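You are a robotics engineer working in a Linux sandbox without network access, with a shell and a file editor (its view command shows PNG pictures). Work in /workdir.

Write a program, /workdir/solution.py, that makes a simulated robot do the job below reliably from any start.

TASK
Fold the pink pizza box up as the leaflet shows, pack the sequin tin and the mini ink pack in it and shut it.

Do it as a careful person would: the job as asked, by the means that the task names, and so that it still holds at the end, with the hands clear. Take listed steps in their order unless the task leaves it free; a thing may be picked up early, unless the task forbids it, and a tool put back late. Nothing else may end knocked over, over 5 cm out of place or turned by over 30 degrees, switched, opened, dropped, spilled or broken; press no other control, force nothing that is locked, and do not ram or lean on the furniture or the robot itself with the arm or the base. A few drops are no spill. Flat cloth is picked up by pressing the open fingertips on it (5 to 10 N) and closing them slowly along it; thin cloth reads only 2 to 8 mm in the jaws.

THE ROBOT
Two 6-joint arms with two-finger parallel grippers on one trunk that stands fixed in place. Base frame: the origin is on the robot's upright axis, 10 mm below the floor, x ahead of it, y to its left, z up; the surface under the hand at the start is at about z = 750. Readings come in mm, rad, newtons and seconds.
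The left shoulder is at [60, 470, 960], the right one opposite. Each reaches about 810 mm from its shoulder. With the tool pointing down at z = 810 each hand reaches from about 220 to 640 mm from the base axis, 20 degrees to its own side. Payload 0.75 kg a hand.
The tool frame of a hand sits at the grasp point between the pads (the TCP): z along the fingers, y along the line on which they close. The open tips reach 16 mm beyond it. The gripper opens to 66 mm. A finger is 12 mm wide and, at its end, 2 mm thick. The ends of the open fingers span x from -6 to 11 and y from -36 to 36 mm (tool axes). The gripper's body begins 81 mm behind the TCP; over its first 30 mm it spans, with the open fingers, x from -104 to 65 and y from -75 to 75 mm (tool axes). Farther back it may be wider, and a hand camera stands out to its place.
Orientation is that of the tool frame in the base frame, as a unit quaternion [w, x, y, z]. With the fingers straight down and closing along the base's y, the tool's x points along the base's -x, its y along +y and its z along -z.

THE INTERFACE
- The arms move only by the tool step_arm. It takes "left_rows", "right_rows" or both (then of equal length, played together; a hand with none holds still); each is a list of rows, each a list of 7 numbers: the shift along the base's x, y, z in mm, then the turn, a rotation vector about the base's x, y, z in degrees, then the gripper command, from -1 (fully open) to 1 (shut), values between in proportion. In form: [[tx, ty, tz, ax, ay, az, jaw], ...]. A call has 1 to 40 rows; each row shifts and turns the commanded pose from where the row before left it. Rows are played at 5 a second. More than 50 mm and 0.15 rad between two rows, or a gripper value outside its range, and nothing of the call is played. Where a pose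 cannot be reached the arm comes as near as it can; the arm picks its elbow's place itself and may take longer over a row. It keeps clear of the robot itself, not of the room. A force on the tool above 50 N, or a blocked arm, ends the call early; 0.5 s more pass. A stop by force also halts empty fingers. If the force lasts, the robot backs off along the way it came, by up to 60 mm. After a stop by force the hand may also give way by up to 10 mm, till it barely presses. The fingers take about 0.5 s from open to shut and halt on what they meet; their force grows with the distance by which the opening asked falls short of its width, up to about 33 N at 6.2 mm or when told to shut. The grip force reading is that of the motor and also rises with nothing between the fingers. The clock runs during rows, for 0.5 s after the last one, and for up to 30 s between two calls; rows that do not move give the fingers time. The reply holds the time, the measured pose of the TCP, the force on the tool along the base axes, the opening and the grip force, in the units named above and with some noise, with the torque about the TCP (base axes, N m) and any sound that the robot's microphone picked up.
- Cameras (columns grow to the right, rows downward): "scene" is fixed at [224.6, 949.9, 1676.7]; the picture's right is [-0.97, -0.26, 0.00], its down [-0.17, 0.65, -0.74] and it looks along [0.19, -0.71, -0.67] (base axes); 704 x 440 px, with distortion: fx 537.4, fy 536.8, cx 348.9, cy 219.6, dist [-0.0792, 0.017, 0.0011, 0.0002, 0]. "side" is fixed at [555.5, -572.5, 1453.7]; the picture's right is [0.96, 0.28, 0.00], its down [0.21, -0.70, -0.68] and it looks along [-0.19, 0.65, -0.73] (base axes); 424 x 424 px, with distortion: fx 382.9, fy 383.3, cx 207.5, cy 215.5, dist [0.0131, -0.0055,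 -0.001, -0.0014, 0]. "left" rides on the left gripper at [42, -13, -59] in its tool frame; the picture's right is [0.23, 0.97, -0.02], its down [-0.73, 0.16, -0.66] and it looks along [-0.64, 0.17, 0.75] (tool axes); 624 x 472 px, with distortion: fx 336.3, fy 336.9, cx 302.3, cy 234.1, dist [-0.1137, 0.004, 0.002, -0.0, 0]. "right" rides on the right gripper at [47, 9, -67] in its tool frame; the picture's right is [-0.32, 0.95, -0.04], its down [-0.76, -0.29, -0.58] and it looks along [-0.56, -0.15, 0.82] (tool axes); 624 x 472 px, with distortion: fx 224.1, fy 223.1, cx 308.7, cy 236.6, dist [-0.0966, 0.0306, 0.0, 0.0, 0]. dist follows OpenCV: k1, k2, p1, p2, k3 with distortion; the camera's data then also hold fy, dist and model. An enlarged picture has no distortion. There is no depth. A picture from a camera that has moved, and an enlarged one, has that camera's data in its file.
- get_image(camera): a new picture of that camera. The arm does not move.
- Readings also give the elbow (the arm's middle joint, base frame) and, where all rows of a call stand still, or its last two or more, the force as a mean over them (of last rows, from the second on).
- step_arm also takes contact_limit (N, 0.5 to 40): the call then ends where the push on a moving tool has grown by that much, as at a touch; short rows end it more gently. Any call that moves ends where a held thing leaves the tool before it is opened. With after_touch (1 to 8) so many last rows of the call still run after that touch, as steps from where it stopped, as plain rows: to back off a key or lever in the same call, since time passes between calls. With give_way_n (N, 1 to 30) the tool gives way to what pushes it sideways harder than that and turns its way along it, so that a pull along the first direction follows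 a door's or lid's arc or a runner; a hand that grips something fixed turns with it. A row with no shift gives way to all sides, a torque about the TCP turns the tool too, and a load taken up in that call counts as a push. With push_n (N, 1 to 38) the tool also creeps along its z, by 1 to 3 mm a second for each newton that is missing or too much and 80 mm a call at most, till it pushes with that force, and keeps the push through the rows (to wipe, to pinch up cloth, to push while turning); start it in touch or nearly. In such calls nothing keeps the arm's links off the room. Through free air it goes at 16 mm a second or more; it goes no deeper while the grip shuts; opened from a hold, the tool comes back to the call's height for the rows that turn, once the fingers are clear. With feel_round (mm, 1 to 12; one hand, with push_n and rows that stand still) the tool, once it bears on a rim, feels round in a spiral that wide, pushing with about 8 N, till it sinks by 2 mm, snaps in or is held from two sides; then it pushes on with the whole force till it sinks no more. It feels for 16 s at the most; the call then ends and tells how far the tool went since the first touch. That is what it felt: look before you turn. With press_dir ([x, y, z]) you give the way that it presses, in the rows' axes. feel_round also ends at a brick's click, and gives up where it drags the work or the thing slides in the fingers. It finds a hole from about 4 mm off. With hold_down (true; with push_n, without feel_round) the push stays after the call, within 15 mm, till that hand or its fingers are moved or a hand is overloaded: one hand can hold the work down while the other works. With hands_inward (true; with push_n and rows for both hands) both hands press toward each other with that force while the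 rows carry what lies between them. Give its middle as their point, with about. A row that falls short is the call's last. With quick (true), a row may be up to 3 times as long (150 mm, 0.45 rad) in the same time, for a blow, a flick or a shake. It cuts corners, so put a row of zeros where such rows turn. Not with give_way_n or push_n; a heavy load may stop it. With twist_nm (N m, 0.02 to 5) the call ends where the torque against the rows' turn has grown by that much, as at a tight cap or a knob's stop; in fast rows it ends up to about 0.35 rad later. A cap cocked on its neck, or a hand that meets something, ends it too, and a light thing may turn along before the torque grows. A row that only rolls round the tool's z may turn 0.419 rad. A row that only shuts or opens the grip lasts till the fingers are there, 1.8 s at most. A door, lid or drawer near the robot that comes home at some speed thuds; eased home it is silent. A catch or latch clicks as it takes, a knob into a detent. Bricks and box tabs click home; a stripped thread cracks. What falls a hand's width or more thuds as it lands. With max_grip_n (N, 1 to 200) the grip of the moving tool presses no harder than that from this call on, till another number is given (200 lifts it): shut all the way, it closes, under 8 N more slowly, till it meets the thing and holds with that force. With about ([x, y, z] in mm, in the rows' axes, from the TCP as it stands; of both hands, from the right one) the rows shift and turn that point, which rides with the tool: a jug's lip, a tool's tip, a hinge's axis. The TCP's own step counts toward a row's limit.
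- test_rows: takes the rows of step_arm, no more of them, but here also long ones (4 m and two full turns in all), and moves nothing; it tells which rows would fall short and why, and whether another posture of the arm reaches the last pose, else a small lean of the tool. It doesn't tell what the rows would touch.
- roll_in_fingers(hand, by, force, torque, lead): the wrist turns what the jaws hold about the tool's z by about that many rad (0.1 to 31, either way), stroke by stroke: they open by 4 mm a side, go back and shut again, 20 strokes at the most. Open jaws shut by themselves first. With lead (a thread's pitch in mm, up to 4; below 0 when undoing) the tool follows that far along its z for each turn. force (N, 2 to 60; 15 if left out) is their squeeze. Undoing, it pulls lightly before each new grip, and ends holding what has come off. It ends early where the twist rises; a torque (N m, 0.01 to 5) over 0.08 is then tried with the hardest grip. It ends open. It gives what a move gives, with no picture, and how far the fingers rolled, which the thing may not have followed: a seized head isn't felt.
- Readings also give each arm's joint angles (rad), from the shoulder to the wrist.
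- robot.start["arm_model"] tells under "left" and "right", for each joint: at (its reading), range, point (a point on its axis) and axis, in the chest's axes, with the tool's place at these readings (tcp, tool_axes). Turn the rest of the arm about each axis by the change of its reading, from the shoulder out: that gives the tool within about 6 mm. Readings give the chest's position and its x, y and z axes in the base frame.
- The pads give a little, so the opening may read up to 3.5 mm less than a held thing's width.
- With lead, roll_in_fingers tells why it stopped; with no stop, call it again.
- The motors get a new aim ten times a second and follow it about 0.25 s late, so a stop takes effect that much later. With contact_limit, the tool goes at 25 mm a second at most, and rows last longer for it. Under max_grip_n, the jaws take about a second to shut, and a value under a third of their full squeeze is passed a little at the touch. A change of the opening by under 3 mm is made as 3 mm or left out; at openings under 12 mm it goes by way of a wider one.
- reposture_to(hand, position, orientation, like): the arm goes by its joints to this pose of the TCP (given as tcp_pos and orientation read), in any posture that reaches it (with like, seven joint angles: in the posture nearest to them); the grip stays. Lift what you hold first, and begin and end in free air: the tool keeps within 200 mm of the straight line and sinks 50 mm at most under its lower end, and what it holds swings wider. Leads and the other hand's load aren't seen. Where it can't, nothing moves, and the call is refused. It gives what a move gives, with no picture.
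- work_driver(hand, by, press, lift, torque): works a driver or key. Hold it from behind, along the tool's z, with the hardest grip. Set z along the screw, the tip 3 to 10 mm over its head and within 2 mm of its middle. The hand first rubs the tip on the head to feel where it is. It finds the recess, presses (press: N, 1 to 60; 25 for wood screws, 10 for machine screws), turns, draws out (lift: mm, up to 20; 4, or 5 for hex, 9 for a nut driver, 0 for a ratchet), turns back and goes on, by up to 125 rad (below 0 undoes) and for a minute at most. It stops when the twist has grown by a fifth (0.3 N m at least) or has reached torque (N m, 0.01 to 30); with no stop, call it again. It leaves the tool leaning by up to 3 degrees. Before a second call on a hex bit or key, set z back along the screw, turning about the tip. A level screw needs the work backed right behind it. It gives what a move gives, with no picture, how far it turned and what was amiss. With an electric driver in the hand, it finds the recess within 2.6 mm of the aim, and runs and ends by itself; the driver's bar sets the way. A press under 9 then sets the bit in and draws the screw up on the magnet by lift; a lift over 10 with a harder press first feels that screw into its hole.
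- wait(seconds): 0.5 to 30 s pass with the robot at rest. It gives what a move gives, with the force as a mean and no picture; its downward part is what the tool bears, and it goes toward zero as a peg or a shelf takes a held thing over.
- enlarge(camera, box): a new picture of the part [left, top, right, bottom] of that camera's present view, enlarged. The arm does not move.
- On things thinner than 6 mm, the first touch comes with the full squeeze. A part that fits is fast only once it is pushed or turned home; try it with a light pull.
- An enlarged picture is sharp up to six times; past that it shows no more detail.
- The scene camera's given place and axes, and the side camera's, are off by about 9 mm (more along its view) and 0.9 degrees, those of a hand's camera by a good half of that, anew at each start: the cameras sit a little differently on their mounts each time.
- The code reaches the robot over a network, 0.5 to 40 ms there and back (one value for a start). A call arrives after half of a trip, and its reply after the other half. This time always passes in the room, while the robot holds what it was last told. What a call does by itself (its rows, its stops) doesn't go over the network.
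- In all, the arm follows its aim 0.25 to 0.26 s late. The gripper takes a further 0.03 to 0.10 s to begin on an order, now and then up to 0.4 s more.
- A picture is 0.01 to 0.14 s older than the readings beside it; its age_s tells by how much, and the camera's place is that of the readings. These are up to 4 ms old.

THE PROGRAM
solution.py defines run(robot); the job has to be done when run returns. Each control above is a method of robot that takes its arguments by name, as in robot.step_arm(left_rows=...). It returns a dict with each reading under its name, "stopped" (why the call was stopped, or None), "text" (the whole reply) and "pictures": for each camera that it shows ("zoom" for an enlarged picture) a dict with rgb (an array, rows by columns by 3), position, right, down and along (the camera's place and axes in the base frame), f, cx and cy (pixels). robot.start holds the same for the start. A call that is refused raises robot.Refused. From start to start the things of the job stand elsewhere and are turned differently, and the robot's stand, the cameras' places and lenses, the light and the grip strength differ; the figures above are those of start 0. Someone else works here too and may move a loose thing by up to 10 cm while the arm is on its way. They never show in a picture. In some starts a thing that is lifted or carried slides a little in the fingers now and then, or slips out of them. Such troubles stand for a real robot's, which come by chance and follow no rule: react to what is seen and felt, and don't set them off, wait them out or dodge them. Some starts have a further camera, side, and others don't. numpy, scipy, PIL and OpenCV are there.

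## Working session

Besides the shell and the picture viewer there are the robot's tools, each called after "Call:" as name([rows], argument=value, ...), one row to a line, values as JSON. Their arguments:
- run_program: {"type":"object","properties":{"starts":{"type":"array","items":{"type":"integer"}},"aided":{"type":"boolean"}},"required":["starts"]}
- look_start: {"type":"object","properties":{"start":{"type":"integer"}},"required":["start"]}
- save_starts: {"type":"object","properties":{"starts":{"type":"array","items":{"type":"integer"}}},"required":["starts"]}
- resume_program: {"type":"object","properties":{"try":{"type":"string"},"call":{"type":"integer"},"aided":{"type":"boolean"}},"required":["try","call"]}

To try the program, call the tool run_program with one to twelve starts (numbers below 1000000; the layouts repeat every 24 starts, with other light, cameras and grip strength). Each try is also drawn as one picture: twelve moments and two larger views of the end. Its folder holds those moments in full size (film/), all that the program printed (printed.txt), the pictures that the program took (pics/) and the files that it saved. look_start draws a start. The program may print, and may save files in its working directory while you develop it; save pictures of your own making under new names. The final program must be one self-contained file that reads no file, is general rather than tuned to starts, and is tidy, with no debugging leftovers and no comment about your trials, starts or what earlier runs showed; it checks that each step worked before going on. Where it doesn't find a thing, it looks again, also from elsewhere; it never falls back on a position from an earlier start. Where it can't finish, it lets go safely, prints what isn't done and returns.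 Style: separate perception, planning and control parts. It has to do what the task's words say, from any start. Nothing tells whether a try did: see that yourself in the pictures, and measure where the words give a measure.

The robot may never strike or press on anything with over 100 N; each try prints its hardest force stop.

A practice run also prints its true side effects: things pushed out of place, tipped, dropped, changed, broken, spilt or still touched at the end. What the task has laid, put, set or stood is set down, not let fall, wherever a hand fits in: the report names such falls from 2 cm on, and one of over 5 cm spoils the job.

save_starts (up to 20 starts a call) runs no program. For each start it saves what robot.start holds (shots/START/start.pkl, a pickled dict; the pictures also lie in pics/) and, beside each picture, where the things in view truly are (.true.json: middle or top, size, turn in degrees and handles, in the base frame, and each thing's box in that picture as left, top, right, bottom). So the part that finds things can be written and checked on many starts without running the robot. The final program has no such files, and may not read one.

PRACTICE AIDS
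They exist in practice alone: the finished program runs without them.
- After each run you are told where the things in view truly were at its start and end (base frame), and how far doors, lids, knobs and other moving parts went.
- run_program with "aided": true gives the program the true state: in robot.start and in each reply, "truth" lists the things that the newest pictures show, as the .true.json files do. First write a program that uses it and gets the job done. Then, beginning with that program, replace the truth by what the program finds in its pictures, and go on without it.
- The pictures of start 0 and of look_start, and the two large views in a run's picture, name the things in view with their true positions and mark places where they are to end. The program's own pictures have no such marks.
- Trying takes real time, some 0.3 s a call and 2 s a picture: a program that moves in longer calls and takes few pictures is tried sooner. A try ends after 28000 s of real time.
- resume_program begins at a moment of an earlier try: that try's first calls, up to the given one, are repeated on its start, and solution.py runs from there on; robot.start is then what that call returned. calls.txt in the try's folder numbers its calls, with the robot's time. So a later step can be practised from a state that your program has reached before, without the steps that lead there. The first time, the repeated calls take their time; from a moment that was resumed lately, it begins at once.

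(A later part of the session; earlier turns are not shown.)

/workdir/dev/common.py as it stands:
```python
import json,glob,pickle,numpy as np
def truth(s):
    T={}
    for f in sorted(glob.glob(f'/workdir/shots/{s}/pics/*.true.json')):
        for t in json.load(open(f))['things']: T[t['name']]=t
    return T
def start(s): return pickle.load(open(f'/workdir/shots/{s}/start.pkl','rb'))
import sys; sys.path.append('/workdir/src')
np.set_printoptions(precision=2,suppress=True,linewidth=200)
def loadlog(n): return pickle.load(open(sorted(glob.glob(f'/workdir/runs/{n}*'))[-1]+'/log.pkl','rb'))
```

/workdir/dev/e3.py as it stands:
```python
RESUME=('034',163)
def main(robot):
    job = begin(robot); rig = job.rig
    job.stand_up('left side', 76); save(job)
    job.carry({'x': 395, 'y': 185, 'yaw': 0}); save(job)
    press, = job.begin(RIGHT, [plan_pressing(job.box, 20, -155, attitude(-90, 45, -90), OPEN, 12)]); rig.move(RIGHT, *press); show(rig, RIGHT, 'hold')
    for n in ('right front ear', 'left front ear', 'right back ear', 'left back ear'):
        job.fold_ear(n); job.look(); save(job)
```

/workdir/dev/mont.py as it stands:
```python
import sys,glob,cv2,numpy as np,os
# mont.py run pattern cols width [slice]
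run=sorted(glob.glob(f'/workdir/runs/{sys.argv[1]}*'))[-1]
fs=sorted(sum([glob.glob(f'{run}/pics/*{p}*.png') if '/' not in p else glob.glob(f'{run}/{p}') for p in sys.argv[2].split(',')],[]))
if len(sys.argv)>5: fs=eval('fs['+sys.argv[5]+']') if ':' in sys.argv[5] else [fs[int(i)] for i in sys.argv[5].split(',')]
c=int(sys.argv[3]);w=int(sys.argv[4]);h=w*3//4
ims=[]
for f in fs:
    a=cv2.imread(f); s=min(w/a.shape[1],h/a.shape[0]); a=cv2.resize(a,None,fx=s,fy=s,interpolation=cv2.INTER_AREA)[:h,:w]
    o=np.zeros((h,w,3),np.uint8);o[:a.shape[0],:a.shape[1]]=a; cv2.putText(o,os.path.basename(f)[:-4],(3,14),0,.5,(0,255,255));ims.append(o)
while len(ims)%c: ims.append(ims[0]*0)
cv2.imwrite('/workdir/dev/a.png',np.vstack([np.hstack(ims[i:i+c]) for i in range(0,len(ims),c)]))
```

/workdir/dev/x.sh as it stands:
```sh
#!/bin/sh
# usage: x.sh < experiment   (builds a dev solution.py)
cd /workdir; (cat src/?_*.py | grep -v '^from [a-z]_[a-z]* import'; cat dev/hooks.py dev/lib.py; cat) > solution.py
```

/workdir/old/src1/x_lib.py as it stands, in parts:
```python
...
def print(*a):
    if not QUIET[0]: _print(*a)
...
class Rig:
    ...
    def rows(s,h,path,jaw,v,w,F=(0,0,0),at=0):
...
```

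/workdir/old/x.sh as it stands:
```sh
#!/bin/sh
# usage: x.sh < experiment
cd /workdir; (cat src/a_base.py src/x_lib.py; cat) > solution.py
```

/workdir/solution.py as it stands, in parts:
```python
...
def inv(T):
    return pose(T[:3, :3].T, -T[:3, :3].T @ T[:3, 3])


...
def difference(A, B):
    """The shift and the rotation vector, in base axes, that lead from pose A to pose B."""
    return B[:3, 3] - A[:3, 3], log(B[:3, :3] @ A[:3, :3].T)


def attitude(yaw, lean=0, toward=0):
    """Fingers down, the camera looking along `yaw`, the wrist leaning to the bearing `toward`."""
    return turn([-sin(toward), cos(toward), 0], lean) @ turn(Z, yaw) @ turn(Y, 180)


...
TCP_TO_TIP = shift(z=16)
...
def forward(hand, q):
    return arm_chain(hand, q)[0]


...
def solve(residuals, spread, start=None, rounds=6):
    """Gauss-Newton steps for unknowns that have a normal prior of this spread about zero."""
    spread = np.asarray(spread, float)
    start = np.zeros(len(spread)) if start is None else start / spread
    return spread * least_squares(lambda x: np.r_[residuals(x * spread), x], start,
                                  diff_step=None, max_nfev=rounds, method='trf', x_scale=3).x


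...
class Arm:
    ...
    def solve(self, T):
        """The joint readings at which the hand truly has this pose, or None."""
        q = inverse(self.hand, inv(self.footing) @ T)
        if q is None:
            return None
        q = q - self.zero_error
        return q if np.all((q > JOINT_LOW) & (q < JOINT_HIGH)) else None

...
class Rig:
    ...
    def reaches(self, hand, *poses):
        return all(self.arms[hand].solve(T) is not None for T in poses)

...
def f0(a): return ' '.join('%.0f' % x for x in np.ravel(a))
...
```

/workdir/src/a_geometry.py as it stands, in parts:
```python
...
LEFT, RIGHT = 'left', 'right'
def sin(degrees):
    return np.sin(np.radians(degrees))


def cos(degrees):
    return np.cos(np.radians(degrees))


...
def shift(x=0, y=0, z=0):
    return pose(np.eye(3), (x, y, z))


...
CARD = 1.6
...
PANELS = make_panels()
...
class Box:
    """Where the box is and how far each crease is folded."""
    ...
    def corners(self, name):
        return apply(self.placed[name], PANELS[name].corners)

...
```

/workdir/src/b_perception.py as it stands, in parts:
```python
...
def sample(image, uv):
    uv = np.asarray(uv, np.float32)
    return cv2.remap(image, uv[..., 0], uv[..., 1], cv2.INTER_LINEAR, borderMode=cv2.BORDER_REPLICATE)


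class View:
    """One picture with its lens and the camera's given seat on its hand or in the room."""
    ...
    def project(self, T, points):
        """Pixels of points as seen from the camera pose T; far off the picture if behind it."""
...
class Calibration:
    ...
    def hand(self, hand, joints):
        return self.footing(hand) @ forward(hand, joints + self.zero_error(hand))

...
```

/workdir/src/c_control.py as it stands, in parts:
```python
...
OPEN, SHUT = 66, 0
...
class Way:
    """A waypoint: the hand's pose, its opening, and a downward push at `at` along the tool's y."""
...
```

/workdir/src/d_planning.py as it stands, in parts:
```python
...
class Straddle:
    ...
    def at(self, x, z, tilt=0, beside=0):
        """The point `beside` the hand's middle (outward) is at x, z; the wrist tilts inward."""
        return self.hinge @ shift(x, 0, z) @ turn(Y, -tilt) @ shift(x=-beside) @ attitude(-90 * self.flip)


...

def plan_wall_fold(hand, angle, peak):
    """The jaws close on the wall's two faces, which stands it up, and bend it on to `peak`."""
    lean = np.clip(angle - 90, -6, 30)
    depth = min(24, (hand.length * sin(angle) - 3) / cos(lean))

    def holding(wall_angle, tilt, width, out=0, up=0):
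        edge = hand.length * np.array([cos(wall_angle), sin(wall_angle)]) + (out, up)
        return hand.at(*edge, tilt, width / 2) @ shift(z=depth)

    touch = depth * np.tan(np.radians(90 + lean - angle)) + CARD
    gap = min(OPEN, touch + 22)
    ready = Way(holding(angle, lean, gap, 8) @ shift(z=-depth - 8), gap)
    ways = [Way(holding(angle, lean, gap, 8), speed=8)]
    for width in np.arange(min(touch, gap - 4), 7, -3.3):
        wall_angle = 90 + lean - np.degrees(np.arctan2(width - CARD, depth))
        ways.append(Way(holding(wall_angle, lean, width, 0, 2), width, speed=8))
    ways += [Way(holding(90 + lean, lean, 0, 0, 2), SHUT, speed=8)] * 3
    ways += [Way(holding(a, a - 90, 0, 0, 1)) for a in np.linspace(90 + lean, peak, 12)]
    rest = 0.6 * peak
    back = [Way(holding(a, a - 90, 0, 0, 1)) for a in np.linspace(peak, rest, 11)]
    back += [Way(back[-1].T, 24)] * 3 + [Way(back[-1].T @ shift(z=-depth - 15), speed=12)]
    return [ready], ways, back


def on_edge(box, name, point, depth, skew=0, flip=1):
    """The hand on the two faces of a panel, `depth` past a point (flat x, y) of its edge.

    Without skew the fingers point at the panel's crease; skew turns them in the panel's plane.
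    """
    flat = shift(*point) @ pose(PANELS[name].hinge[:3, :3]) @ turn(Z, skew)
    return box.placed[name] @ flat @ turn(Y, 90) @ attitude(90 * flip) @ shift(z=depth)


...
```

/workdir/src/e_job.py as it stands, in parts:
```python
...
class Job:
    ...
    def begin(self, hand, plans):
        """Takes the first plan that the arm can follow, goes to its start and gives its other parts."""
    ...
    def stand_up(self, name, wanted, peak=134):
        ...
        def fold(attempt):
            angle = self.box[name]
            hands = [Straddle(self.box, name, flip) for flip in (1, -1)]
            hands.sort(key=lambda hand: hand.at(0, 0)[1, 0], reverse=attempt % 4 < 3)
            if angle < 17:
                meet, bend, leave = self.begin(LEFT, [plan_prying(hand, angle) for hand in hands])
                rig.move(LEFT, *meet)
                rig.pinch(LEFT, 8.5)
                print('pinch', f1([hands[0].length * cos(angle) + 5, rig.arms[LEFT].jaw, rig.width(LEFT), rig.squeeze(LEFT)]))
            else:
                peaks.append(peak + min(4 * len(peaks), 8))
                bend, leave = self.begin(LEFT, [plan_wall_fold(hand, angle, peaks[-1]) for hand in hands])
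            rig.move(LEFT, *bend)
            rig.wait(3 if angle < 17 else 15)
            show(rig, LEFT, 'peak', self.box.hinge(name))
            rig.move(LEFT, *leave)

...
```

View /workdir/runs/038_start0/film.png

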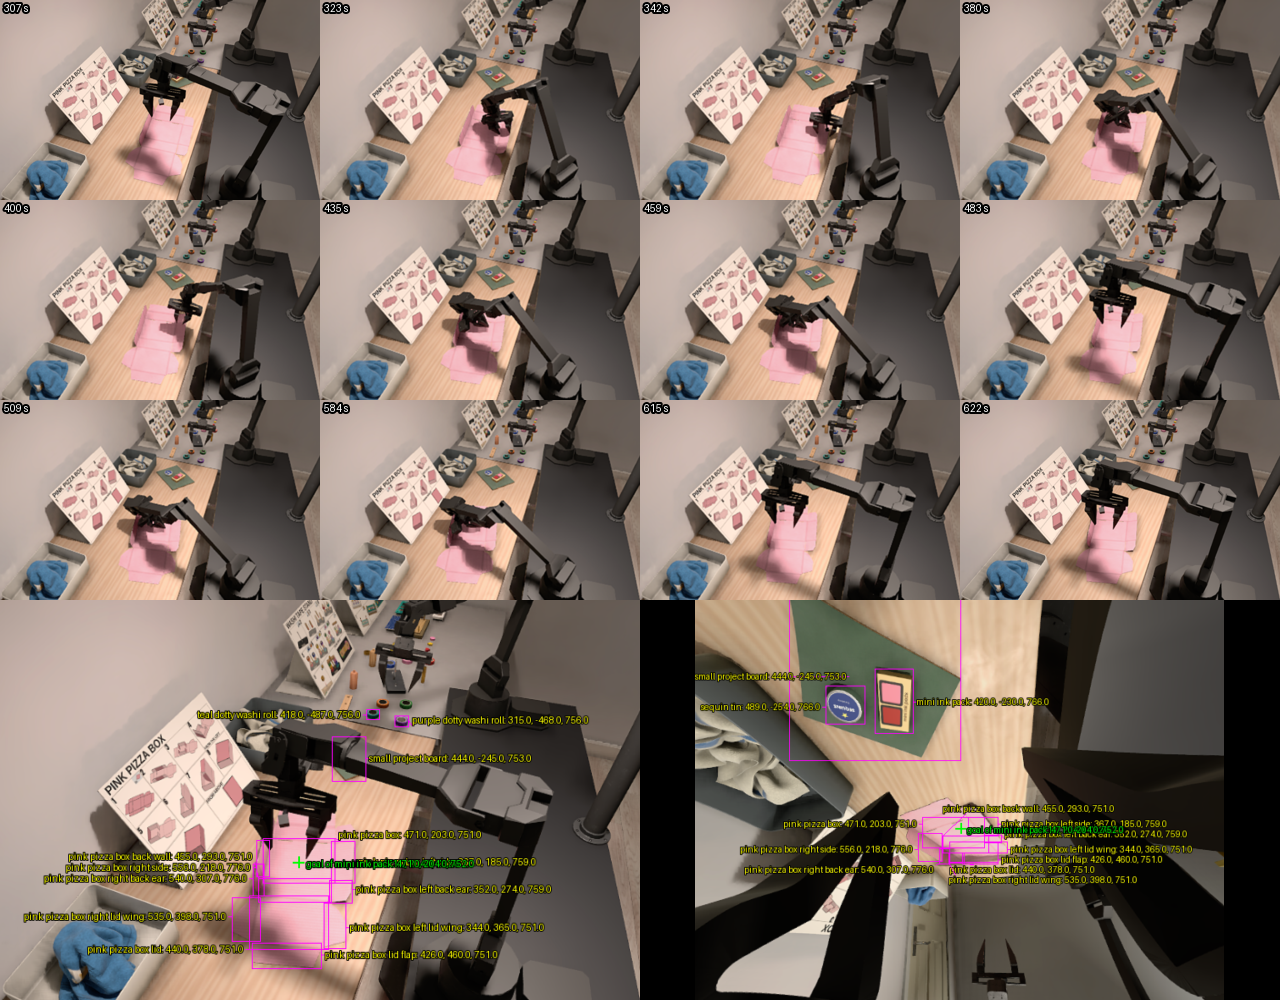

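```bash
cd /workdir && ls runs | head; for r in runs/00[1-6]*; do echo $r; ls $r/pics 2>/dev/null | head -8; done; python3 - <<'E'
import sys; sys.path.append('dev')
from common import *
L=loadlog('038')
for i,(n,k,r) in enumerate(L[:45]):
    print(163+i,n,len(k.get('left_rows',[])),r.get('time'),r.get('left_tcp_pos'),r.get('left_grip_width'),r.get('left_grip_force'))
E
```

```text
003_start16
004_start17
005_start7
006_start7
007_start12
007_start18
007_start7
008_start7
009_start7
010_start7
runs/003_start16
000_left.json
000_left.png
000_right.json
000_right.png
000_scene.json
000_scene.png
000_side.json
000_side.png
runs/004_start17
000_left.json
000_left.png
000_right.json
000_right.png
000_scene.json
000_scene.png
000_side.json
000_side.png
runs/005_start7
000_left.json
000_left.png
000_right.json
000_right.png
000_scene.json
000_scene.png
000_side.json
000_side.png
runs/006_start7
000_left.json
000_left.png
000_right.json
000_right.png
000_scene.json
000_scene.png
000_side.json
000_side.png
163 start 0 306.7 [372.5, 376.9, 1062.3] 65.8 0.1
164 step_arm 11 309.5 [294.9, 191.5, 844.9] 56.8 0.1
165 step_arm 6 311.2 [294.5, 189.3, 777.1] 56.8 0.1
166 step_arm 13 314.3 [296.9, 190.5, 766.7] 56.1 0.1
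167 step_arm 2 315.2 [298.3, 190.4, 766.4] 52.9 0.1
168 step_arm 2 316.1 [297.2, 190.8, 766.5] 56.3 0.0
169 step_arm 2 317.3 [298.2, 190.8, 766.4] 52.4 7.2
170 step_arm 26 323.0 [307.6, 192.0, 777.6] 51.7 4.5
171 wait 0 326.5 [307.8, 192.0, 777.6] 51.5 4.2
172 step_arm 12 329.4 [301.3, 189.9, 815.3] 61.5 0.0
173 step_arm 2 330.3 [300.9, 191.0, 840.8] 61.5 0.1
174 step_arm 12 333.2 [380.5, 410.3, 1061.5] 65.5 0.0
175 step_arm 2 334.2 [381.2, 410.9, 1062.0] 65.5 0.0
176 get_image 0 None None None None
177 enlarge 0 None None None None
178 enlarge 0 None None None None
179 step_arm 12 337.3 [300.9, 188.7, 843.3] 56.4 0.1
180 step_arm 6 339.0 [300.3, 186.8, 776.8] 56.4 0.0
181 step_arm 13 342.1 [306.6, 189.9, 766.5] 56.3 0.1
182 step_arm 2 343.0 [307.8, 190.0, 766.5] 52.7 1.3
183 step_arm 2 343.9 [306.8, 189.9, 766.4] 55.1 0.1
184 step_arm 2 345.1 [308.6, 190.0, 766.4] 50.7 1.8
185 step_arm 2 346.0 [307.6, 190.1, 766.4] 53.4 0.1
186 step_arm 2 347.1 [308.9, 190.2, 766.4] 49.5 6.3
187 step_arm 2 348.0 [308.9, 190.2, 766.4] 49.5 6.8
188 step_arm 2 348.9 [308.9, 190.2, 766.4] 49.5 6.7
189 step_arm 34 356.8 [324.5, 192.1, 780.6] 49.1 13.2
190 wait 0 360.3 [324.5, 192.1, 780.6] 49.1 12.7
191 step_arm 15 363.8 [309.0, 188.9, 815.5] 61.0 0.3
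192 step_arm 2 364.7 [307.5, 190.9, 841.4] 61.0 0.2
193 step_arm 12 367.8 [382.3, 410.4, 1061.1] 66.0 0.0
194 step_arm 2 368.7 [382.4, 410.4, 1061.1] 66.0 0.1
195 get_image 0 None None None None
196 enlarge 0 None None None None
197 enlarge 0 None None None None
198 step_arm 12 371.8 [311.5, 187.0, 842.6] 53.0 0.1
199 step_arm 5 373.3 [310.1, 185.8, 792.9] 53.0 0.0
200 step_arm 29 379.6 [379.9, 190.9, 791.8] 0.0 25.5
201 wait 0 395.1 [380.1, 190.6, 791.8] 0.0 25.8
202 step_arm 17 399.2 [330.9, 186.6, 833.4] 24.0 0.0
203 step_arm 1 399.9 [330.7, 186.9, 842.0] 24.0 0.0
204 step_arm 12 402.9 [382.7, 413.7, 1061.8] 66.0 0.1
205 step_arm 2 403.8 [383.0, 414.1, 1062.9] 66.0 0.0
206 get_image 0 None None None None
207 enlarge 0 None None None None
```

```bash
cd /workdir && ls runs/003_start16/pics runs/004_start17/pics | grep png
```

```text
000_left.png
000_right.png
000_scene.png
000_side.png
001_zoom.png
002_zoom.png
003_zoom.png
004_zoom.png
005_zoom.png
006_zoom.png
007_zoom.png
008_zoom.png
009_zoom.png
000_left.png
000_right.png
000_scene.png
000_side.png
017_left.png
019_zoom.png
021_left.png
022_side.png
023_scene.png
```

```bash
cd /workdir && python3 dev/mont.py 003 zoom 3 500
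```

```text
(no output)
```

View /workdir/dev/a.png

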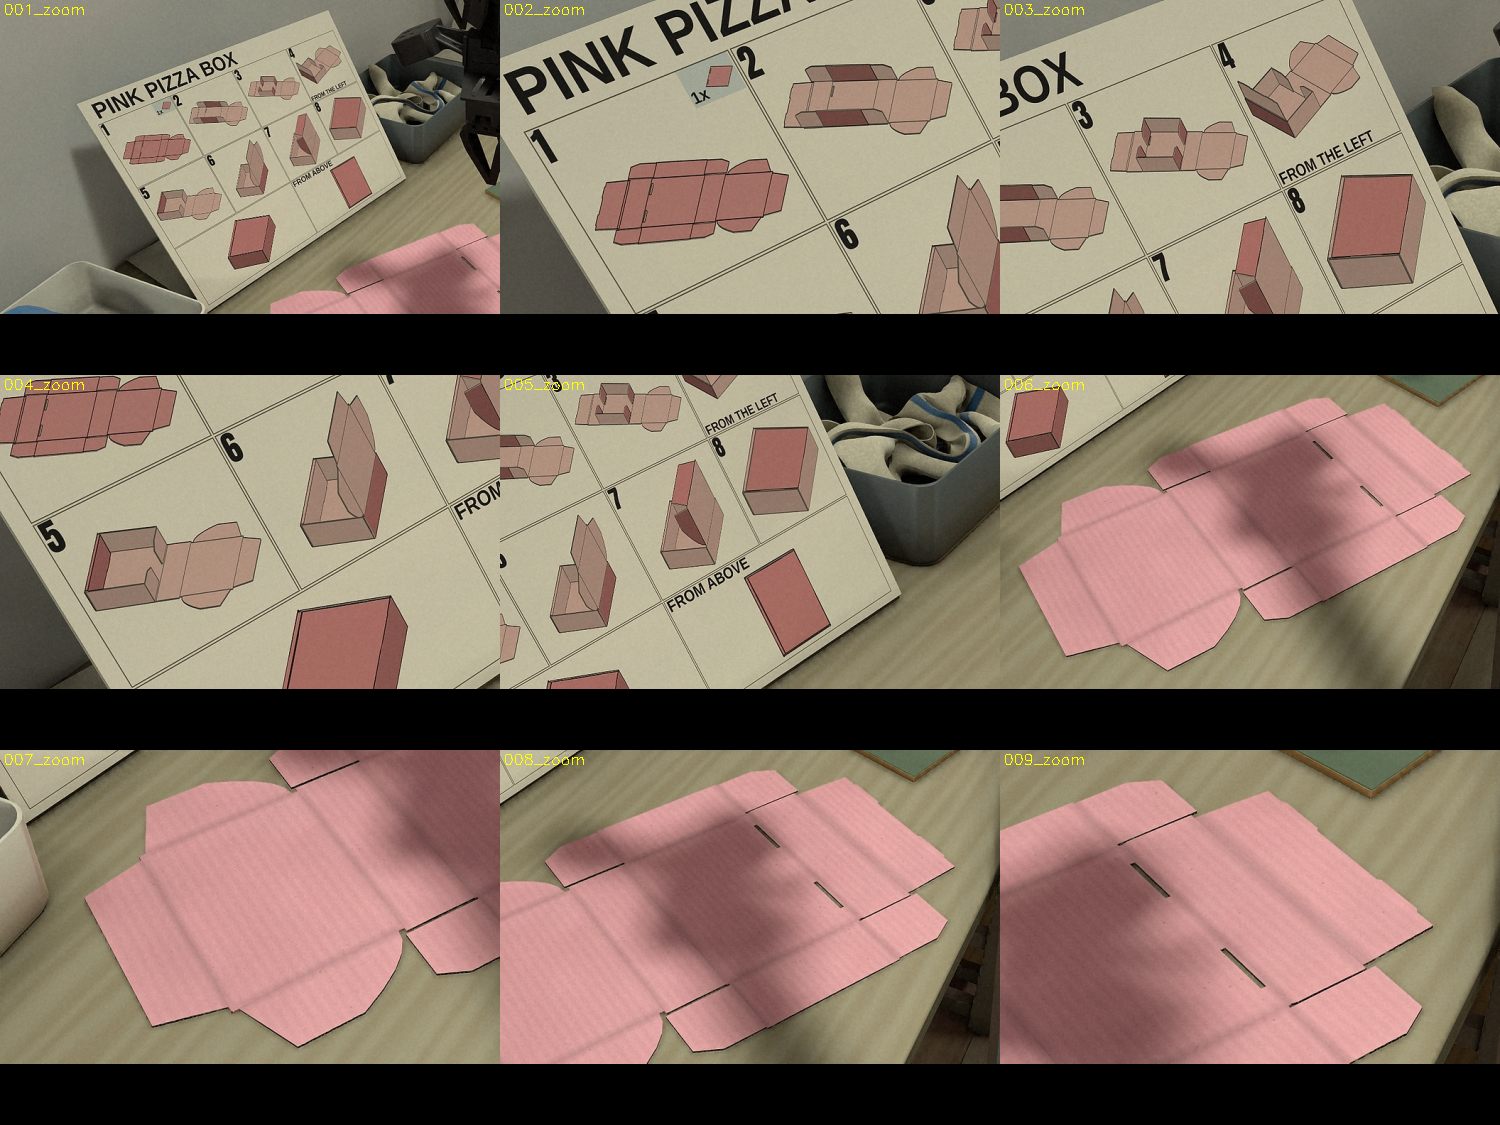

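```bash
cd /workdir && python3 - <<'E'
import re
p='src/d_planning.py'; s=open(p).read()
a=s.index('def plan_wall_fold'); b=s.index('def on_edge')
s=s[:a]+'''def plan_wall_fold(hand, angle, lean, peak):
    """The jaws close on the wall's two faces, which stands it up, and bend it on to `peak`."""
    depth = min(24, (hand.length * sin(angle) - 1) / cos(lean))

    def holding(wall_angle, tilt, width, out=0, up=0):
        edge = hand.length * np.array([cos(wall_angle), sin(wall_angle)]) + (out, up)
        return hand.at(*edge, tilt, width / 2) @ shift(z=depth)

    touch = depth * np.tan(np.radians(90 + lean - angle)) + CARD
    gap = min(OPEN, touch + 20)
    ready = Way(holding(angle, lean, gap, 8) @ shift(z=-depth - 8), gap)
    ways = [Way(holding(angle, lean, gap, 8), speed=6)]
    for width in np.arange(gap - 3.3, 6, -3.3):
        slack = max(0, width - touch)
        wall_angle = 90 + lean - np.degrees(np.arctan2(width - slack - CARD, depth))
        ways += [Way(holding(wall_angle, lean, width, 8 * slack / (gap - touch)), width, speed=8)]
    ways += [Way(holding(90 + lean, lean, 0), SHUT, speed=8)] * 3
    ways += [Way(holding(a, a - 90, 0, 0, 1)) for a in np.linspace(90 + lean, peak, 14)]
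    rest = 0.6 * peak
    back = [Way(holding(a, a - 90, 0, 0, 1)) for a in np.linspace(peak, rest, 11)]
    back += [Way(back[-1].T, 24)] * 3 + [Way(back[-1].T @ shift(z=-depth - 15), speed=12)]
    return [ready], ways, back


'''+s[b:]
open(p,'w').write(s)
p='src/e_job.py'; s=open(p).read()
s=s.replace("if angle < 17:","if angle < 9:").replace("3 if angle < 17 else 15","3 if angle < 25 else 15")
s=s.replace("""                peaks.append(peak + min(4 * len(peaks), 8))
                bend, leave = self.begin(LEFT, [plan_wall_fold(hand, angle, peaks[-1]) for hand in hands])
""","""                if angle > 25:
                    peaks.append(peak + min(4 * len(peaks), 8))
                lean = max(angle - 90, min(angle - 45, -10))
                bend, leave = self.begin(LEFT, [plan_wall_fold(hand, angle, lean, peaks[-1] if angle > 25 else 100) for hand in hands])
""")
open(p,'w').write(s)
E
dev/x.sh < dev/e3.py
```

```text
(no output)
```

Call:
resume_program(try="034_start0", call=163, aided=true)

```text
start 0: the program crashed; ended at 529 s after 173 calls; force stops 0; side effects: none; picture: runs/039_start0/film.png
truly, at the start (base frame, mm): pink pizza box middle [417.0, 109.0, 750.0], turned -2.0 degrees; sequin tin middle [489.0, -254.0, 766.0], turned -36.0 degrees; pink pizza box inside top [417.0, 110.0, 751.0], turned -2.0 degrees; mini ink pack middle [420.0, -230.0, 766.0], turned -120.0 degrees; pink pizza box left side middle [310.0, 112.0, 750.0], turned to -0.0 degrees (shut 90.0, open 0.0); pink pizza box left back ear middle [314.0, 202.0, 750.0], turned to 0.0 degrees (shut 90.0, open 0.0); small project board middle [444.0, -245.0, 753.0], turned 44.0 degrees; pink pizza box inner wall middle [412.0, -38.0, 750.0],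 turned to 0.0 degrees (shut 90.0, open 0.0); pink pizza box back wall middle [420.0, 199.0, 750.0], turned to -0.0 degrees (shut 90.0, open 0.0); pink pizza box left front ear middle [308.0, 21.0, 750.0], turned to -0.0 degrees (shut 90.0, open 0.0); pink pizza box wall top middle [413.0, -10.0, 750.0], turned to -0.0 degrees (shut 90.0, open 0.0); pink pizza box left lid wing middle [326.0, 293.0, 750.0], turned to 0.0 degrees (shut 90.0, open 0.0); pink pizza box front wall middle [414.0, 18.0, 750.0], turned to -0.0 degrees (shut 90.0, open 0.0); pink pizza box lid middle [423.0, 286.0, 750.0], turned to 0.0 degrees (shut 90.0, open 0.0); pink pizza box right side middle [524.0, 105.0, 750.0], turned to -0.0 degrees (shut 90.0, open 0.0); pink pizza box right back ear middle [527.0, 195.0, 750.0], turned to 0.0 degrees (shut 90.0, open 0.0)
truly, at the end (base frame, mm): pink pizza box middle [411.0, 190.0, 751.0], turned 2.0 degrees; sequin tin middle [489.0, -254.0, 766.0], turned -36.0 degrees; pink pizza box inside top [411.0, 191.0, 752.0], turned 2.0 degrees; mini ink pack middle [420.0, -230.0, 766.0], turned -120.0 degrees; small project board middle [444.0, -245.0, 753.0], turned 44.0 degrees; pink pizza box lid flap middle [402.0, 450.0, 751.0], turned to 0.0 degrees (shut 90.0, open 0.0); pink pizza box lid middle [405.0, 367.0, 750.0], turned to -0.0 degrees (shut 90.0, open 0.0); pink pizza box left lid wing middle [308.0, 367.0, 751.0], turned to 0.5 degrees (shut 90.0, open 0.0); purple dotty washi roll middle [315.0, -468.0, 756.0], turned -100.0 degrees; pink pizza box right back ear middle [494.0, 282.0, 776.0], turned to -0.0 degrees (shut 90.0, open 0.0); pink pizza box right lid wing middle [502.0, 374.0, 751.0], turned to 0.1 degrees (shut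 90.0, open 0.0); pink pizza box back wall middle [408.0, 280.0, 751.0], turned to 0.0 degrees (shut 90.0, open 0.0); pink pizza box left back ear middle [302.0, 276.0, 755.0], turned to 0.3 degrees (shut 90.0, open 0.0); teal dotty washi roll middle [418.0, -487.0, 756.0], turned -139.0 degrees; pink pizza box right side middle [497.0, 193.0, 776.0], turned to 78.1 degrees (shut 90.0, open 0.0); pink pizza box left side middle [305.0, 186.0, 755.0], turned to 10.7 degrees (shut 90.0, open 0.0)
truly, parts that move: pink pizza box left side turns from 90 (shut) to 0 (open) degrees: -0 at the start, -0 to 28.7 on the way, 10.7 at the end; pink pizza box left back ear turns from 90 (shut) to 0 (open) degrees: 0 at the start, 0 to 0.3 on the way, 0.3 at the end; pink pizza box inner wall turns from 90 (shut) to 0 (open) degrees: 0 at the start, 0 to 0.1 on the way, 0.1 at the end; pink pizza box back wall turns from 90 (shut) to 0 (open) degrees: -0 at the start, -0.2 to -0 on the way, 0 at the end; pink pizza box left front ear turns from 90 (shut) to 0 (open) degrees: -0 at the start, -0 to 0.8 on the way, 0.7 at the end; pink pizza box wall top turns from 90 (shut) to 0 (open) degrees: -0 at the start, -0 to -0 on the way, 0 at the end; pink pizza box left lid wing turns from 90 (shut) to 0 (open) degrees: 0 at the start, 0 to 0.5 on the way, 0.5 at the end; pink pizza box front wall turns from 90 (shut) to 0 (open) degrees: -0 at the start, -0 to 0.5 on the way, 0.2 at the end
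 row 2 (row 2: the arm would meet the robot's body; short by 17.0 mm and 0.0 rad)
Trying again: left hand out of reach, approached as far as the arm can
    box 411 190 751 2 0 LS11 RS78
266 left hand out of reach, approached as far as the arm can row 2 (row 2: the arm would meet the robot's body; short by 16.0 mm and 0.0 rad)
Trying again: left hand out of reach, approached as far as the arm can
    box 411 190 751 2 0 LS11 RS78
278 left hand out of reach, approached as far as the arm can row 2 (row 2: the arm would meet the robot's body; short by 18.0 mm and 0.0 rad)
Trying again: left hand out of reach, approached as far as the arm can
    box 411 190 751 2 0 LS11 RS78
290 left hand out of reach, approached as far as the arm can row 2 (row 2: the arm would meet the robot's body; short by 17.0 mm and 0.0 rad)
Trying again: left hand out of reach, approached as far as the arm can
    box 411 190 751 2 0 LS11 RS78
302 left hand out of reach, approached as far as the arm can row 2 (row 2: the arm would meet the robot's body; short by 17.0 mm and 0.0 rad)
Trying again: left hand out of reach, approached as far as the arm can
    box 411 190 751 2 0 LS11 RS78
314 left hand out of reach, approached as far as the arm can row 2 (row 2: the arm would meet the robot's body; short by 17.0 mm and 0.0 rad)
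Trying again: left hand out of reach, approached as far as the arm can
    box 411 190 751 2 0 LS11 RS78
326 left hand out of reach, approached as far as the arm can row 2 (row 2: the arm would meet the robot's body; short by 19.0 mm and 0.0 rad)
Trying again: left hand out of reach, approached as far as the arm can
    box 411 190 751 2 0 LS11 RS78
Traceback (most recent call last):
  File "solution.py", line 1041, in run
    try: main(TAP)
         ~~~~^^^^^
  File "solution.py", line 1071, in main
    job.stand_up('left side', 76); save(job)
    ~~~~~~~~~~~~^^^^^^^^^^^^^^^^^
  File "solution.py", line 976, in stand_up
    self.until(lambda _: self.box[name] > wanted - 2 * len(peaks), fold, f'the {name} does not stay up', 14)
    ~~~~~~~~~~^^^^^^^^^^^^^^^^^^^^^^^^^^^^^^^^^^^^^^^^^^^^^^^^^^^^^^^^^^^^^^^^^^^^^^^^^^^^^^^^^^^^^^^^^^^^^^
  File "solution.py", line 943, in until
    raise Trouble(failure)
<run_path>.Trouble: the left side does not stay up
```

```bash
cd /workdir && grep -l test_rows runs/*/solution.py | head; cat > dev/e4.py <<'E'
RESUME=('034',163)
def test(rig, hand, poses):
    arm = rig.arms[hand]; here = arm.command; rows = []
    for T in poses:
        C = forward(hand, arm.solve(T)) @ inv(TCP_TO_TIP); s, r = difference(here, C); here = C
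        rows.append([*map(float, np.r_[s, np.degrees(r)]), 0.])
    return rig.robot._r.test_rows(**{hand + '_rows': rows})
def main(robot):
    job = begin(robot); rig = job.rig
    first = True
    for yaw in (-90, 90):
      for lean in (0, 10, 20, 30, 40):
        out = []
        for z in (750, 775, 800):
            lo, hi = 180, 400
            while hi - lo > 3:
                x = (lo + hi) / 2; T = shift(x, 190, z) @ attitude(yaw, lean, 180)
                if not rig.reaches(LEFT, T): lo = x; continue
                t = time.time(); r = test(rig, LEFT, [shift(400, 190, 800) @ attitude(yaw, lean, 180), T])
                bad = 'short' in r['text'] and 'body' in r['text']
                if first: print(time.time() - t, r)
                if bad: lo = x
                else: hi = x
            out.append(hi); first = False
        print(yaw, lean, f0(out))
E
dev/x.sh < dev/e4.py
```

```text
runs/004_start17/solution.py
```

Call:
resume_program(try="034_start0", call=163, aided=true)

```text
start 0: the program crashed; ended at 308 s after 150 calls; force stops 0; side effects: none; picture: runs/040_start0/film.png
truly, at the start (base frame, mm): pink pizza box middle [417.0, 109.0, 750.0], turned -2.0 degrees; sequin tin middle [489.0, -254.0, 766.0], turned -36.0 degrees; pink pizza box inside top [417.0, 110.0, 751.0], turned -2.0 degrees; mini ink pack middle [420.0, -230.0, 766.0], turned -120.0 degrees; pink pizza box left side middle [310.0, 112.0, 750.0], turned to -0.0 degrees (shut 90.0, open 0.0); pink pizza box left back ear middle [314.0, 202.0, 750.0], turned to 0.0 degrees (shut 90.0, open 0.0); small project board middle [444.0, -245.0, 753.0], turned 44.0 degrees; pink pizza box inner wall middle [412.0, -38.0, 750.0], turned to 0.0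 degrees (shut 90.0, open 0.0); pink pizza box back wall middle [420.0, 199.0, 750.0], turned to -0.0 degrees (shut 90.0, open 0.0); pink pizza box left front ear middle [308.0, 21.0, 750.0], turned to -0.0 degrees (shut 90.0, open 0.0); pink pizza box wall top middle [413.0, -10.0, 750.0], turned to -0.0 degrees (shut 90.0, open 0.0); pink pizza box left lid wing middle [326.0, 293.0, 750.0], turned to 0.0 degrees (shut 90.0, open 0.0); pink pizza box front wall middle [414.0, 18.0, 750.0], turned to -0.0 degrees (shut 90.0, open 0.0); pink pizza box lid middle [423.0, 286.0, 750.0], turned to 0.0 degrees (shut 90.0, open 0.0); pink pizza box right side middle [524.0, 105.0, 750.0], turned to -0.0 degrees (shut 90.0, open 0.0); pink pizza box right back ear middle [527.0, 195.0, 750.0], turned to 0.0 degrees (shut 90.0, open 0.0)
truly, at the end (base frame, mm): pink pizza box middle [402.0, 190.0, 751.0], turned 1.0 degrees; sequin tin middle [489.0, -254.0, 766.0], turned -36.0 degrees; pink pizza box inside top [402.0, 191.0, 752.0], turned 1.0 degrees; mini ink pack middle [420.0, -230.0, 766.0], turned -120.0 degrees; small project board middle [444.0, -245.0, 753.0], turned 44.0 degrees; pink pizza box lid middle [400.0, 367.0, 750.0], turned to 0.2 degrees (shut 90.0, open 0.0); pink pizza box left lid wing middle [303.0, 369.0, 751.0], turned to 0.5 degrees (shut 90.0, open 0.0); purple dotty washi roll middle [315.0, -468.0, 756.0], turned -100.0 degrees; pink pizza box lid flap middle [399.0, 450.0, 751.0], turned to 0.0 degrees (shut 90.0, open 0.0); pink pizza box right back ear middle [487.0, 281.0, 776.0], turned to -0.0 degrees (shut 90.0, open 0.0); pink pizza box back wall middle [401.0, 280.0, 751.0], turned to -0.2 degrees (shut 90.0, open 0.0); pink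 pizza box left back ear middle [294.0, 278.0, 751.0], turned to 0.3 degrees (shut 90.0, open 0.0); pink pizza box right lid wing middle [497.0, 372.0, 751.0], turned to 0.1 degrees (shut 90.0, open 0.0); teal dotty washi roll middle [418.0, -487.0, 756.0], turned -139.0 degrees; pink pizza box right side middle [488.0, 191.0, 776.0], turned to 78.2 degrees (shut 90.0, open 0.0); pink pizza box left side middle [295.0, 188.0, 751.0], turned to 0.6 degrees (shut 90.0, open 0.0)
truly, parts that move: pink pizza box left side turns from 90 (shut) to 0 (open) degrees: -0 at the start, -0 to 0.6 on the way, 0.6 at the end; pink pizza box left back ear turns from 90 (shut) to 0 (open) degrees: 0 at the start, 0 to 0.3 on the way, 0.3 at the end; pink pizza box inner wall turns from 90 (shut) to 0 (open) degrees: 0 at the start, 0 to 0 on the way, 0 at the end; pink pizza box back wall turns from 90 (shut) to 0 (open) degrees: -0 at the start, -0.2 to -0 on the way, -0.2 at the end; pink pizza box left front ear turns from 90 (shut) to 0 (open) degrees: -0 at the start, -0 to -0 on the way, -0 at the end; pink pizza box wall top turns from 90 (shut) to 0 (open) degrees: -0 at the start, -0 to -0 on the way, -0 at the end; pink pizza box left lid wing turns from 90 (shut) to 0 (open) degrees: 0 at the start, 0 to 0.5 on the way, 0.5 at the end; pink pizza box front wall turns from 90 (shut) to 0 (open) degrees: -0 at the start, -0 to -0 on the way, -0 at the end
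 'centre': [487.0, 281.0, 776.0], 'handles': [[486.0, 302.0, 772.0]], 'moves': 'turns', 'axis': [0.21, 0.0, 0.98], 'pivot': [488.0, 253.0, 777.0], 'now': -0.0, 'shut_open': [90.0, 0.0]}, {'name': 'pink pizza box back wall', 'centre': [401.0, 280.0, 751.0], 'moves': 'turns', 'axis': [1.0, 0.01, 0.0], 'pivot': [401.0, 254.0, 751.0], 'now': -0.2, 'shut_open': [90.0, 0.0]}, {'name': 'pink pizza box left back ear', 'centre': [294.0, 278.0, 751.0], 'handles': [[304.0, 300.0, 751.0]], 'moves': 'turns', 'axis': [1.0, 0.01, -0.01], 'pivot': [294.0, 250.0, 751.0], 'now': 0.3, 'shut_open': [90.0, 0.0]}, {'name': 'pink pizza box right lid wing', 'centre': [497.0, 372.0, 751.0], 'handles': [[514.0, 385.0, 751.0]], 'moves': 'turns', 'axis': [0.01, -1.0, 0.0], 'pivot': [477.0, 369.0, 750.0], 'now': 0.1, 'shut_open': [90.0, 0.0]}, {'name': 'teal dotty washi roll', 'centre': [418.0, -487.0, 756.0], 'size': [44.0, 42.0, 14.0], 'yaw': -139.0, 'tilt': 0, 'foot_top_z': [749.0, 764.0]}, {'name': 'pink pizza box right side', 'centre': [488.0, 191.0, 776.0], 'moves': 'turns', 'axis': [0.01, -1.0, 0.0], 'pivot': [483.0, 191.0, 751.0], 'now': 78.2, 'shut_open': [90.0, 0.0]}, {'name': 'pink pizza box left side', 'centre': [295.0, 188.0, 751.0], 'moves': 'turns', 'axis': [-0.01, 1.0, 0.0], 'pivot': [321.0, 189.0, 751.0], 'now': 0.6, 'shut_open': [90.0, 0.0]}], 'pictures': {}}
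-90 0 235 233 225
-90 10 264 245 235
-90 20 283 275 247
-90 30 293 295 259
-90 40 304 302 299
90 0 182 182 182
90 10 242 228 214
90 20 182 354 331
Traceback (most recent call last):
  File "solution.py", line 1041, in run
    try: main(TAP)
         ~~~~^^^^^
  File "solution.py", line 1086, in main
    t = time.time(); r = test(rig, LEFT, [shift(400, 190, 800) @ attitude(yaw, lean, 180), T])
                         ~~~~^^^^^^^^^^^^^^^^^^^^^^^^^^^^^^^^^^^^^^^^^^^^^^^^^^^^^^^^^^^^^^^^^
  File "solution.py", line 1072, in test
    C = forward(hand, arm.solve(T)) @ inv(TCP_TO_TIP); s, r = difference(here, C); here = C
        ~~~~~~~^^^^^^^^^^^^^^^^^^^^
  File "solution.py", line 119, in forward
    return arm_chain(hand, q)[0]
           ~~~~~~~~~^^^^^^^^^
  File "solution.py", line 105, in arm_chain
    waist = about_z(q[0])
                    ~^^^
TypeError: 'NoneType' object is not subscriptable
```

```bash
cd /workdir && cat dev/top.py; python3 - <<'E'
import sys; sys.path.append('dev')
from common import *
for s in range(24):
    T=truth(s)
    print(s,[(k,[int(x) for x in v.get('centre',v.get('top'))],[int(x) for x in v.get('size',[])],int(v.get('yaw',0))) for k,v in T.items() if 'leaflet' in k or k=='pink pizza box'])
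E
```

```text
from common import *
from b_cam import *
out=[]
for s in range(24):
    T=truth(s); st=start(s); z=T['pink pizza box']['centre'][2]
    xs,ys=np.meshgrid(np.arange(800,50,-3.),np.arange(750,-600,-3.),indexing='ij'); P=np.stack([xs,ys,0*xs+z],-1)
    im=np.zeros(xs.shape+(3,),np.uint8)
    for c in ('side','scene'):
        v=View(st['pictures'][c]); uv=v.project(P); m=v.inside(uv); a=sample(v.rgb,uv)
        m&=(a.mean(2)>60)|(im.mean(2)<60); im[m]=a[m]
    px=lambda x,y:(int((750-y)/3),int((800-x)/3))
    for sg in(1,-1): cv2.circle(im,px(60,470*sg),197,(0,255,255),1)
    cv2.line(im,px(170,600),px(170,-600),(255,0,0),1); cv2.line(im,px(550,20),px(550,-20),(255,0,0),2)
    cv2.putText(im,str(s),(3,18),0,.6,(255,255,0),2); out.append(im)
cv2.imwrite('/workdir/dev/a.png',np.vstack([np.hstack(out[i:i+4]) for i in range(0,24,4)])[:,:,::-1])
0 [('pink pizza box', [417, 109, 750], [162, 129, 2], -2)]
1 [('pink pizza box', [386, 236, 748], [162, 129, 2], 30)]
2 [('pink pizza box', [452, 291, 744], [162, 129, 2], 126)]
3 [('pink pizza box', [261, 257, 744], [162, 129, 2], -8), ('pizza box leaflet', [625, 293, 876], [420, 193, 265], -80)]
4 [('pink pizza box', [402, 58, 750], [162, 129, 2], 16)]
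5 [('pink pizza box', [450, 36, 750], [162, 129, 2], 37)]
6 [('pink pizza box', [368, 153, 736], [162, 129, 2], 51), ('pizza box leaflet', [672, 198, 868], [420, 193, 265], -95)]
7 [('pink pizza box', [365, 43, 741], [162, 129, 2], -3)]
8 [('pink pizza box', [481, 96, 747], [162, 129, 2], -20)]
9 [('pink pizza box', [478, 149, 736], [162, 129, 2], 30)]
10 [('pink pizza box', [309, 173, 736], [162, 129, 2], -6)]
11 [('pink pizza box', [389, 116, 734], [162, 129, 2], -20)]
12 [('pink pizza box', [423, 35, 745], [162, 129, 2], 17)]
13 [('pink pizza box', [347, 165, 744], [162, 129, 2], 5)]
14 [('pink pizza box', [399, 142, 736], [162, 129, 2], 1)]
15 [('pink pizza box', [326, 93, 738], [162, 129, 2], -26)]
16 [('pink pizza box', [388, 100, 747], [162, 129, 2], -42)]
17 [('pink pizza box', [309, 43, 738], [162, 129, 2], -7)]
18 [('pink pizza box', [453, -5, 746], [162, 129, 2], 5)]
19 [('pink pizza box', [453, 149, 734], [162, 129, 2], -16)]
20 [('pink pizza box', [422, 92, 733], [162, 129, 2], 3)]
21 [('pink pizza box', [395, 155, 744], [162, 129, 2], 7)]
22 [('pink pizza box', [442, 195, 738], [162, 129, 2], 25)]
23 [('pink pizza box', [368, 176, 732], [162, 129, 2], -6)]
```

```bash
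cd /workdir/dev && cat > top.py <<'E'
from common import *
from b_perception import *
out=[]
for s in range(24):
    T=truth(s); st=start(s); z=T['pink pizza box']['centre'][2]
    xs,ys=np.meshgrid(np.arange(800,50,-3.),np.arange(750,-600,-3.),indexing='ij'); P=np.stack([xs,ys,0*xs+z],-1)
    im=np.zeros(xs.shape+(3,),np.uint8)
    for c in ('side','scene'):
        if c not in st['pictures']: continue
        v=View(c,st['pictures'][c],st); uv=v.project(v.seat,P); m=np.all((uv>1)&(uv<v.size-2),-1); a=sample(v.rgb,uv)
        m&=(a.mean(2)>60)|(im.mean(2)<60); im[m]=a[m]
    px=lambda x,y:(int((750-y)/3),int((800-x)/3))
    for sg in(1,-1): cv2.circle(im,px(60,470*sg),197,(0,255,255),1)
    cv2.line(im,px(170,600),px(170,-600),(255,0,0),1)
    b=Box(dict(x=410,y=110,z=z,yaw=0))
    for n in PANELS: cv2.polylines(im,[np.array([px(*p[:2]) for p in b.corners(n)])],True,(0,0,255))
    cv2.putText(im,str(s),(3,18),0,.6,(255,255,0),2); out.append(im)
cv2.imwrite('/workdir/dev/a.png',np.vstack([np.hstack(out[i:i+4]) for i in range(0,24,4)])[:,:,::-1])
E
python3 top.py
```

```text
(no output)
```

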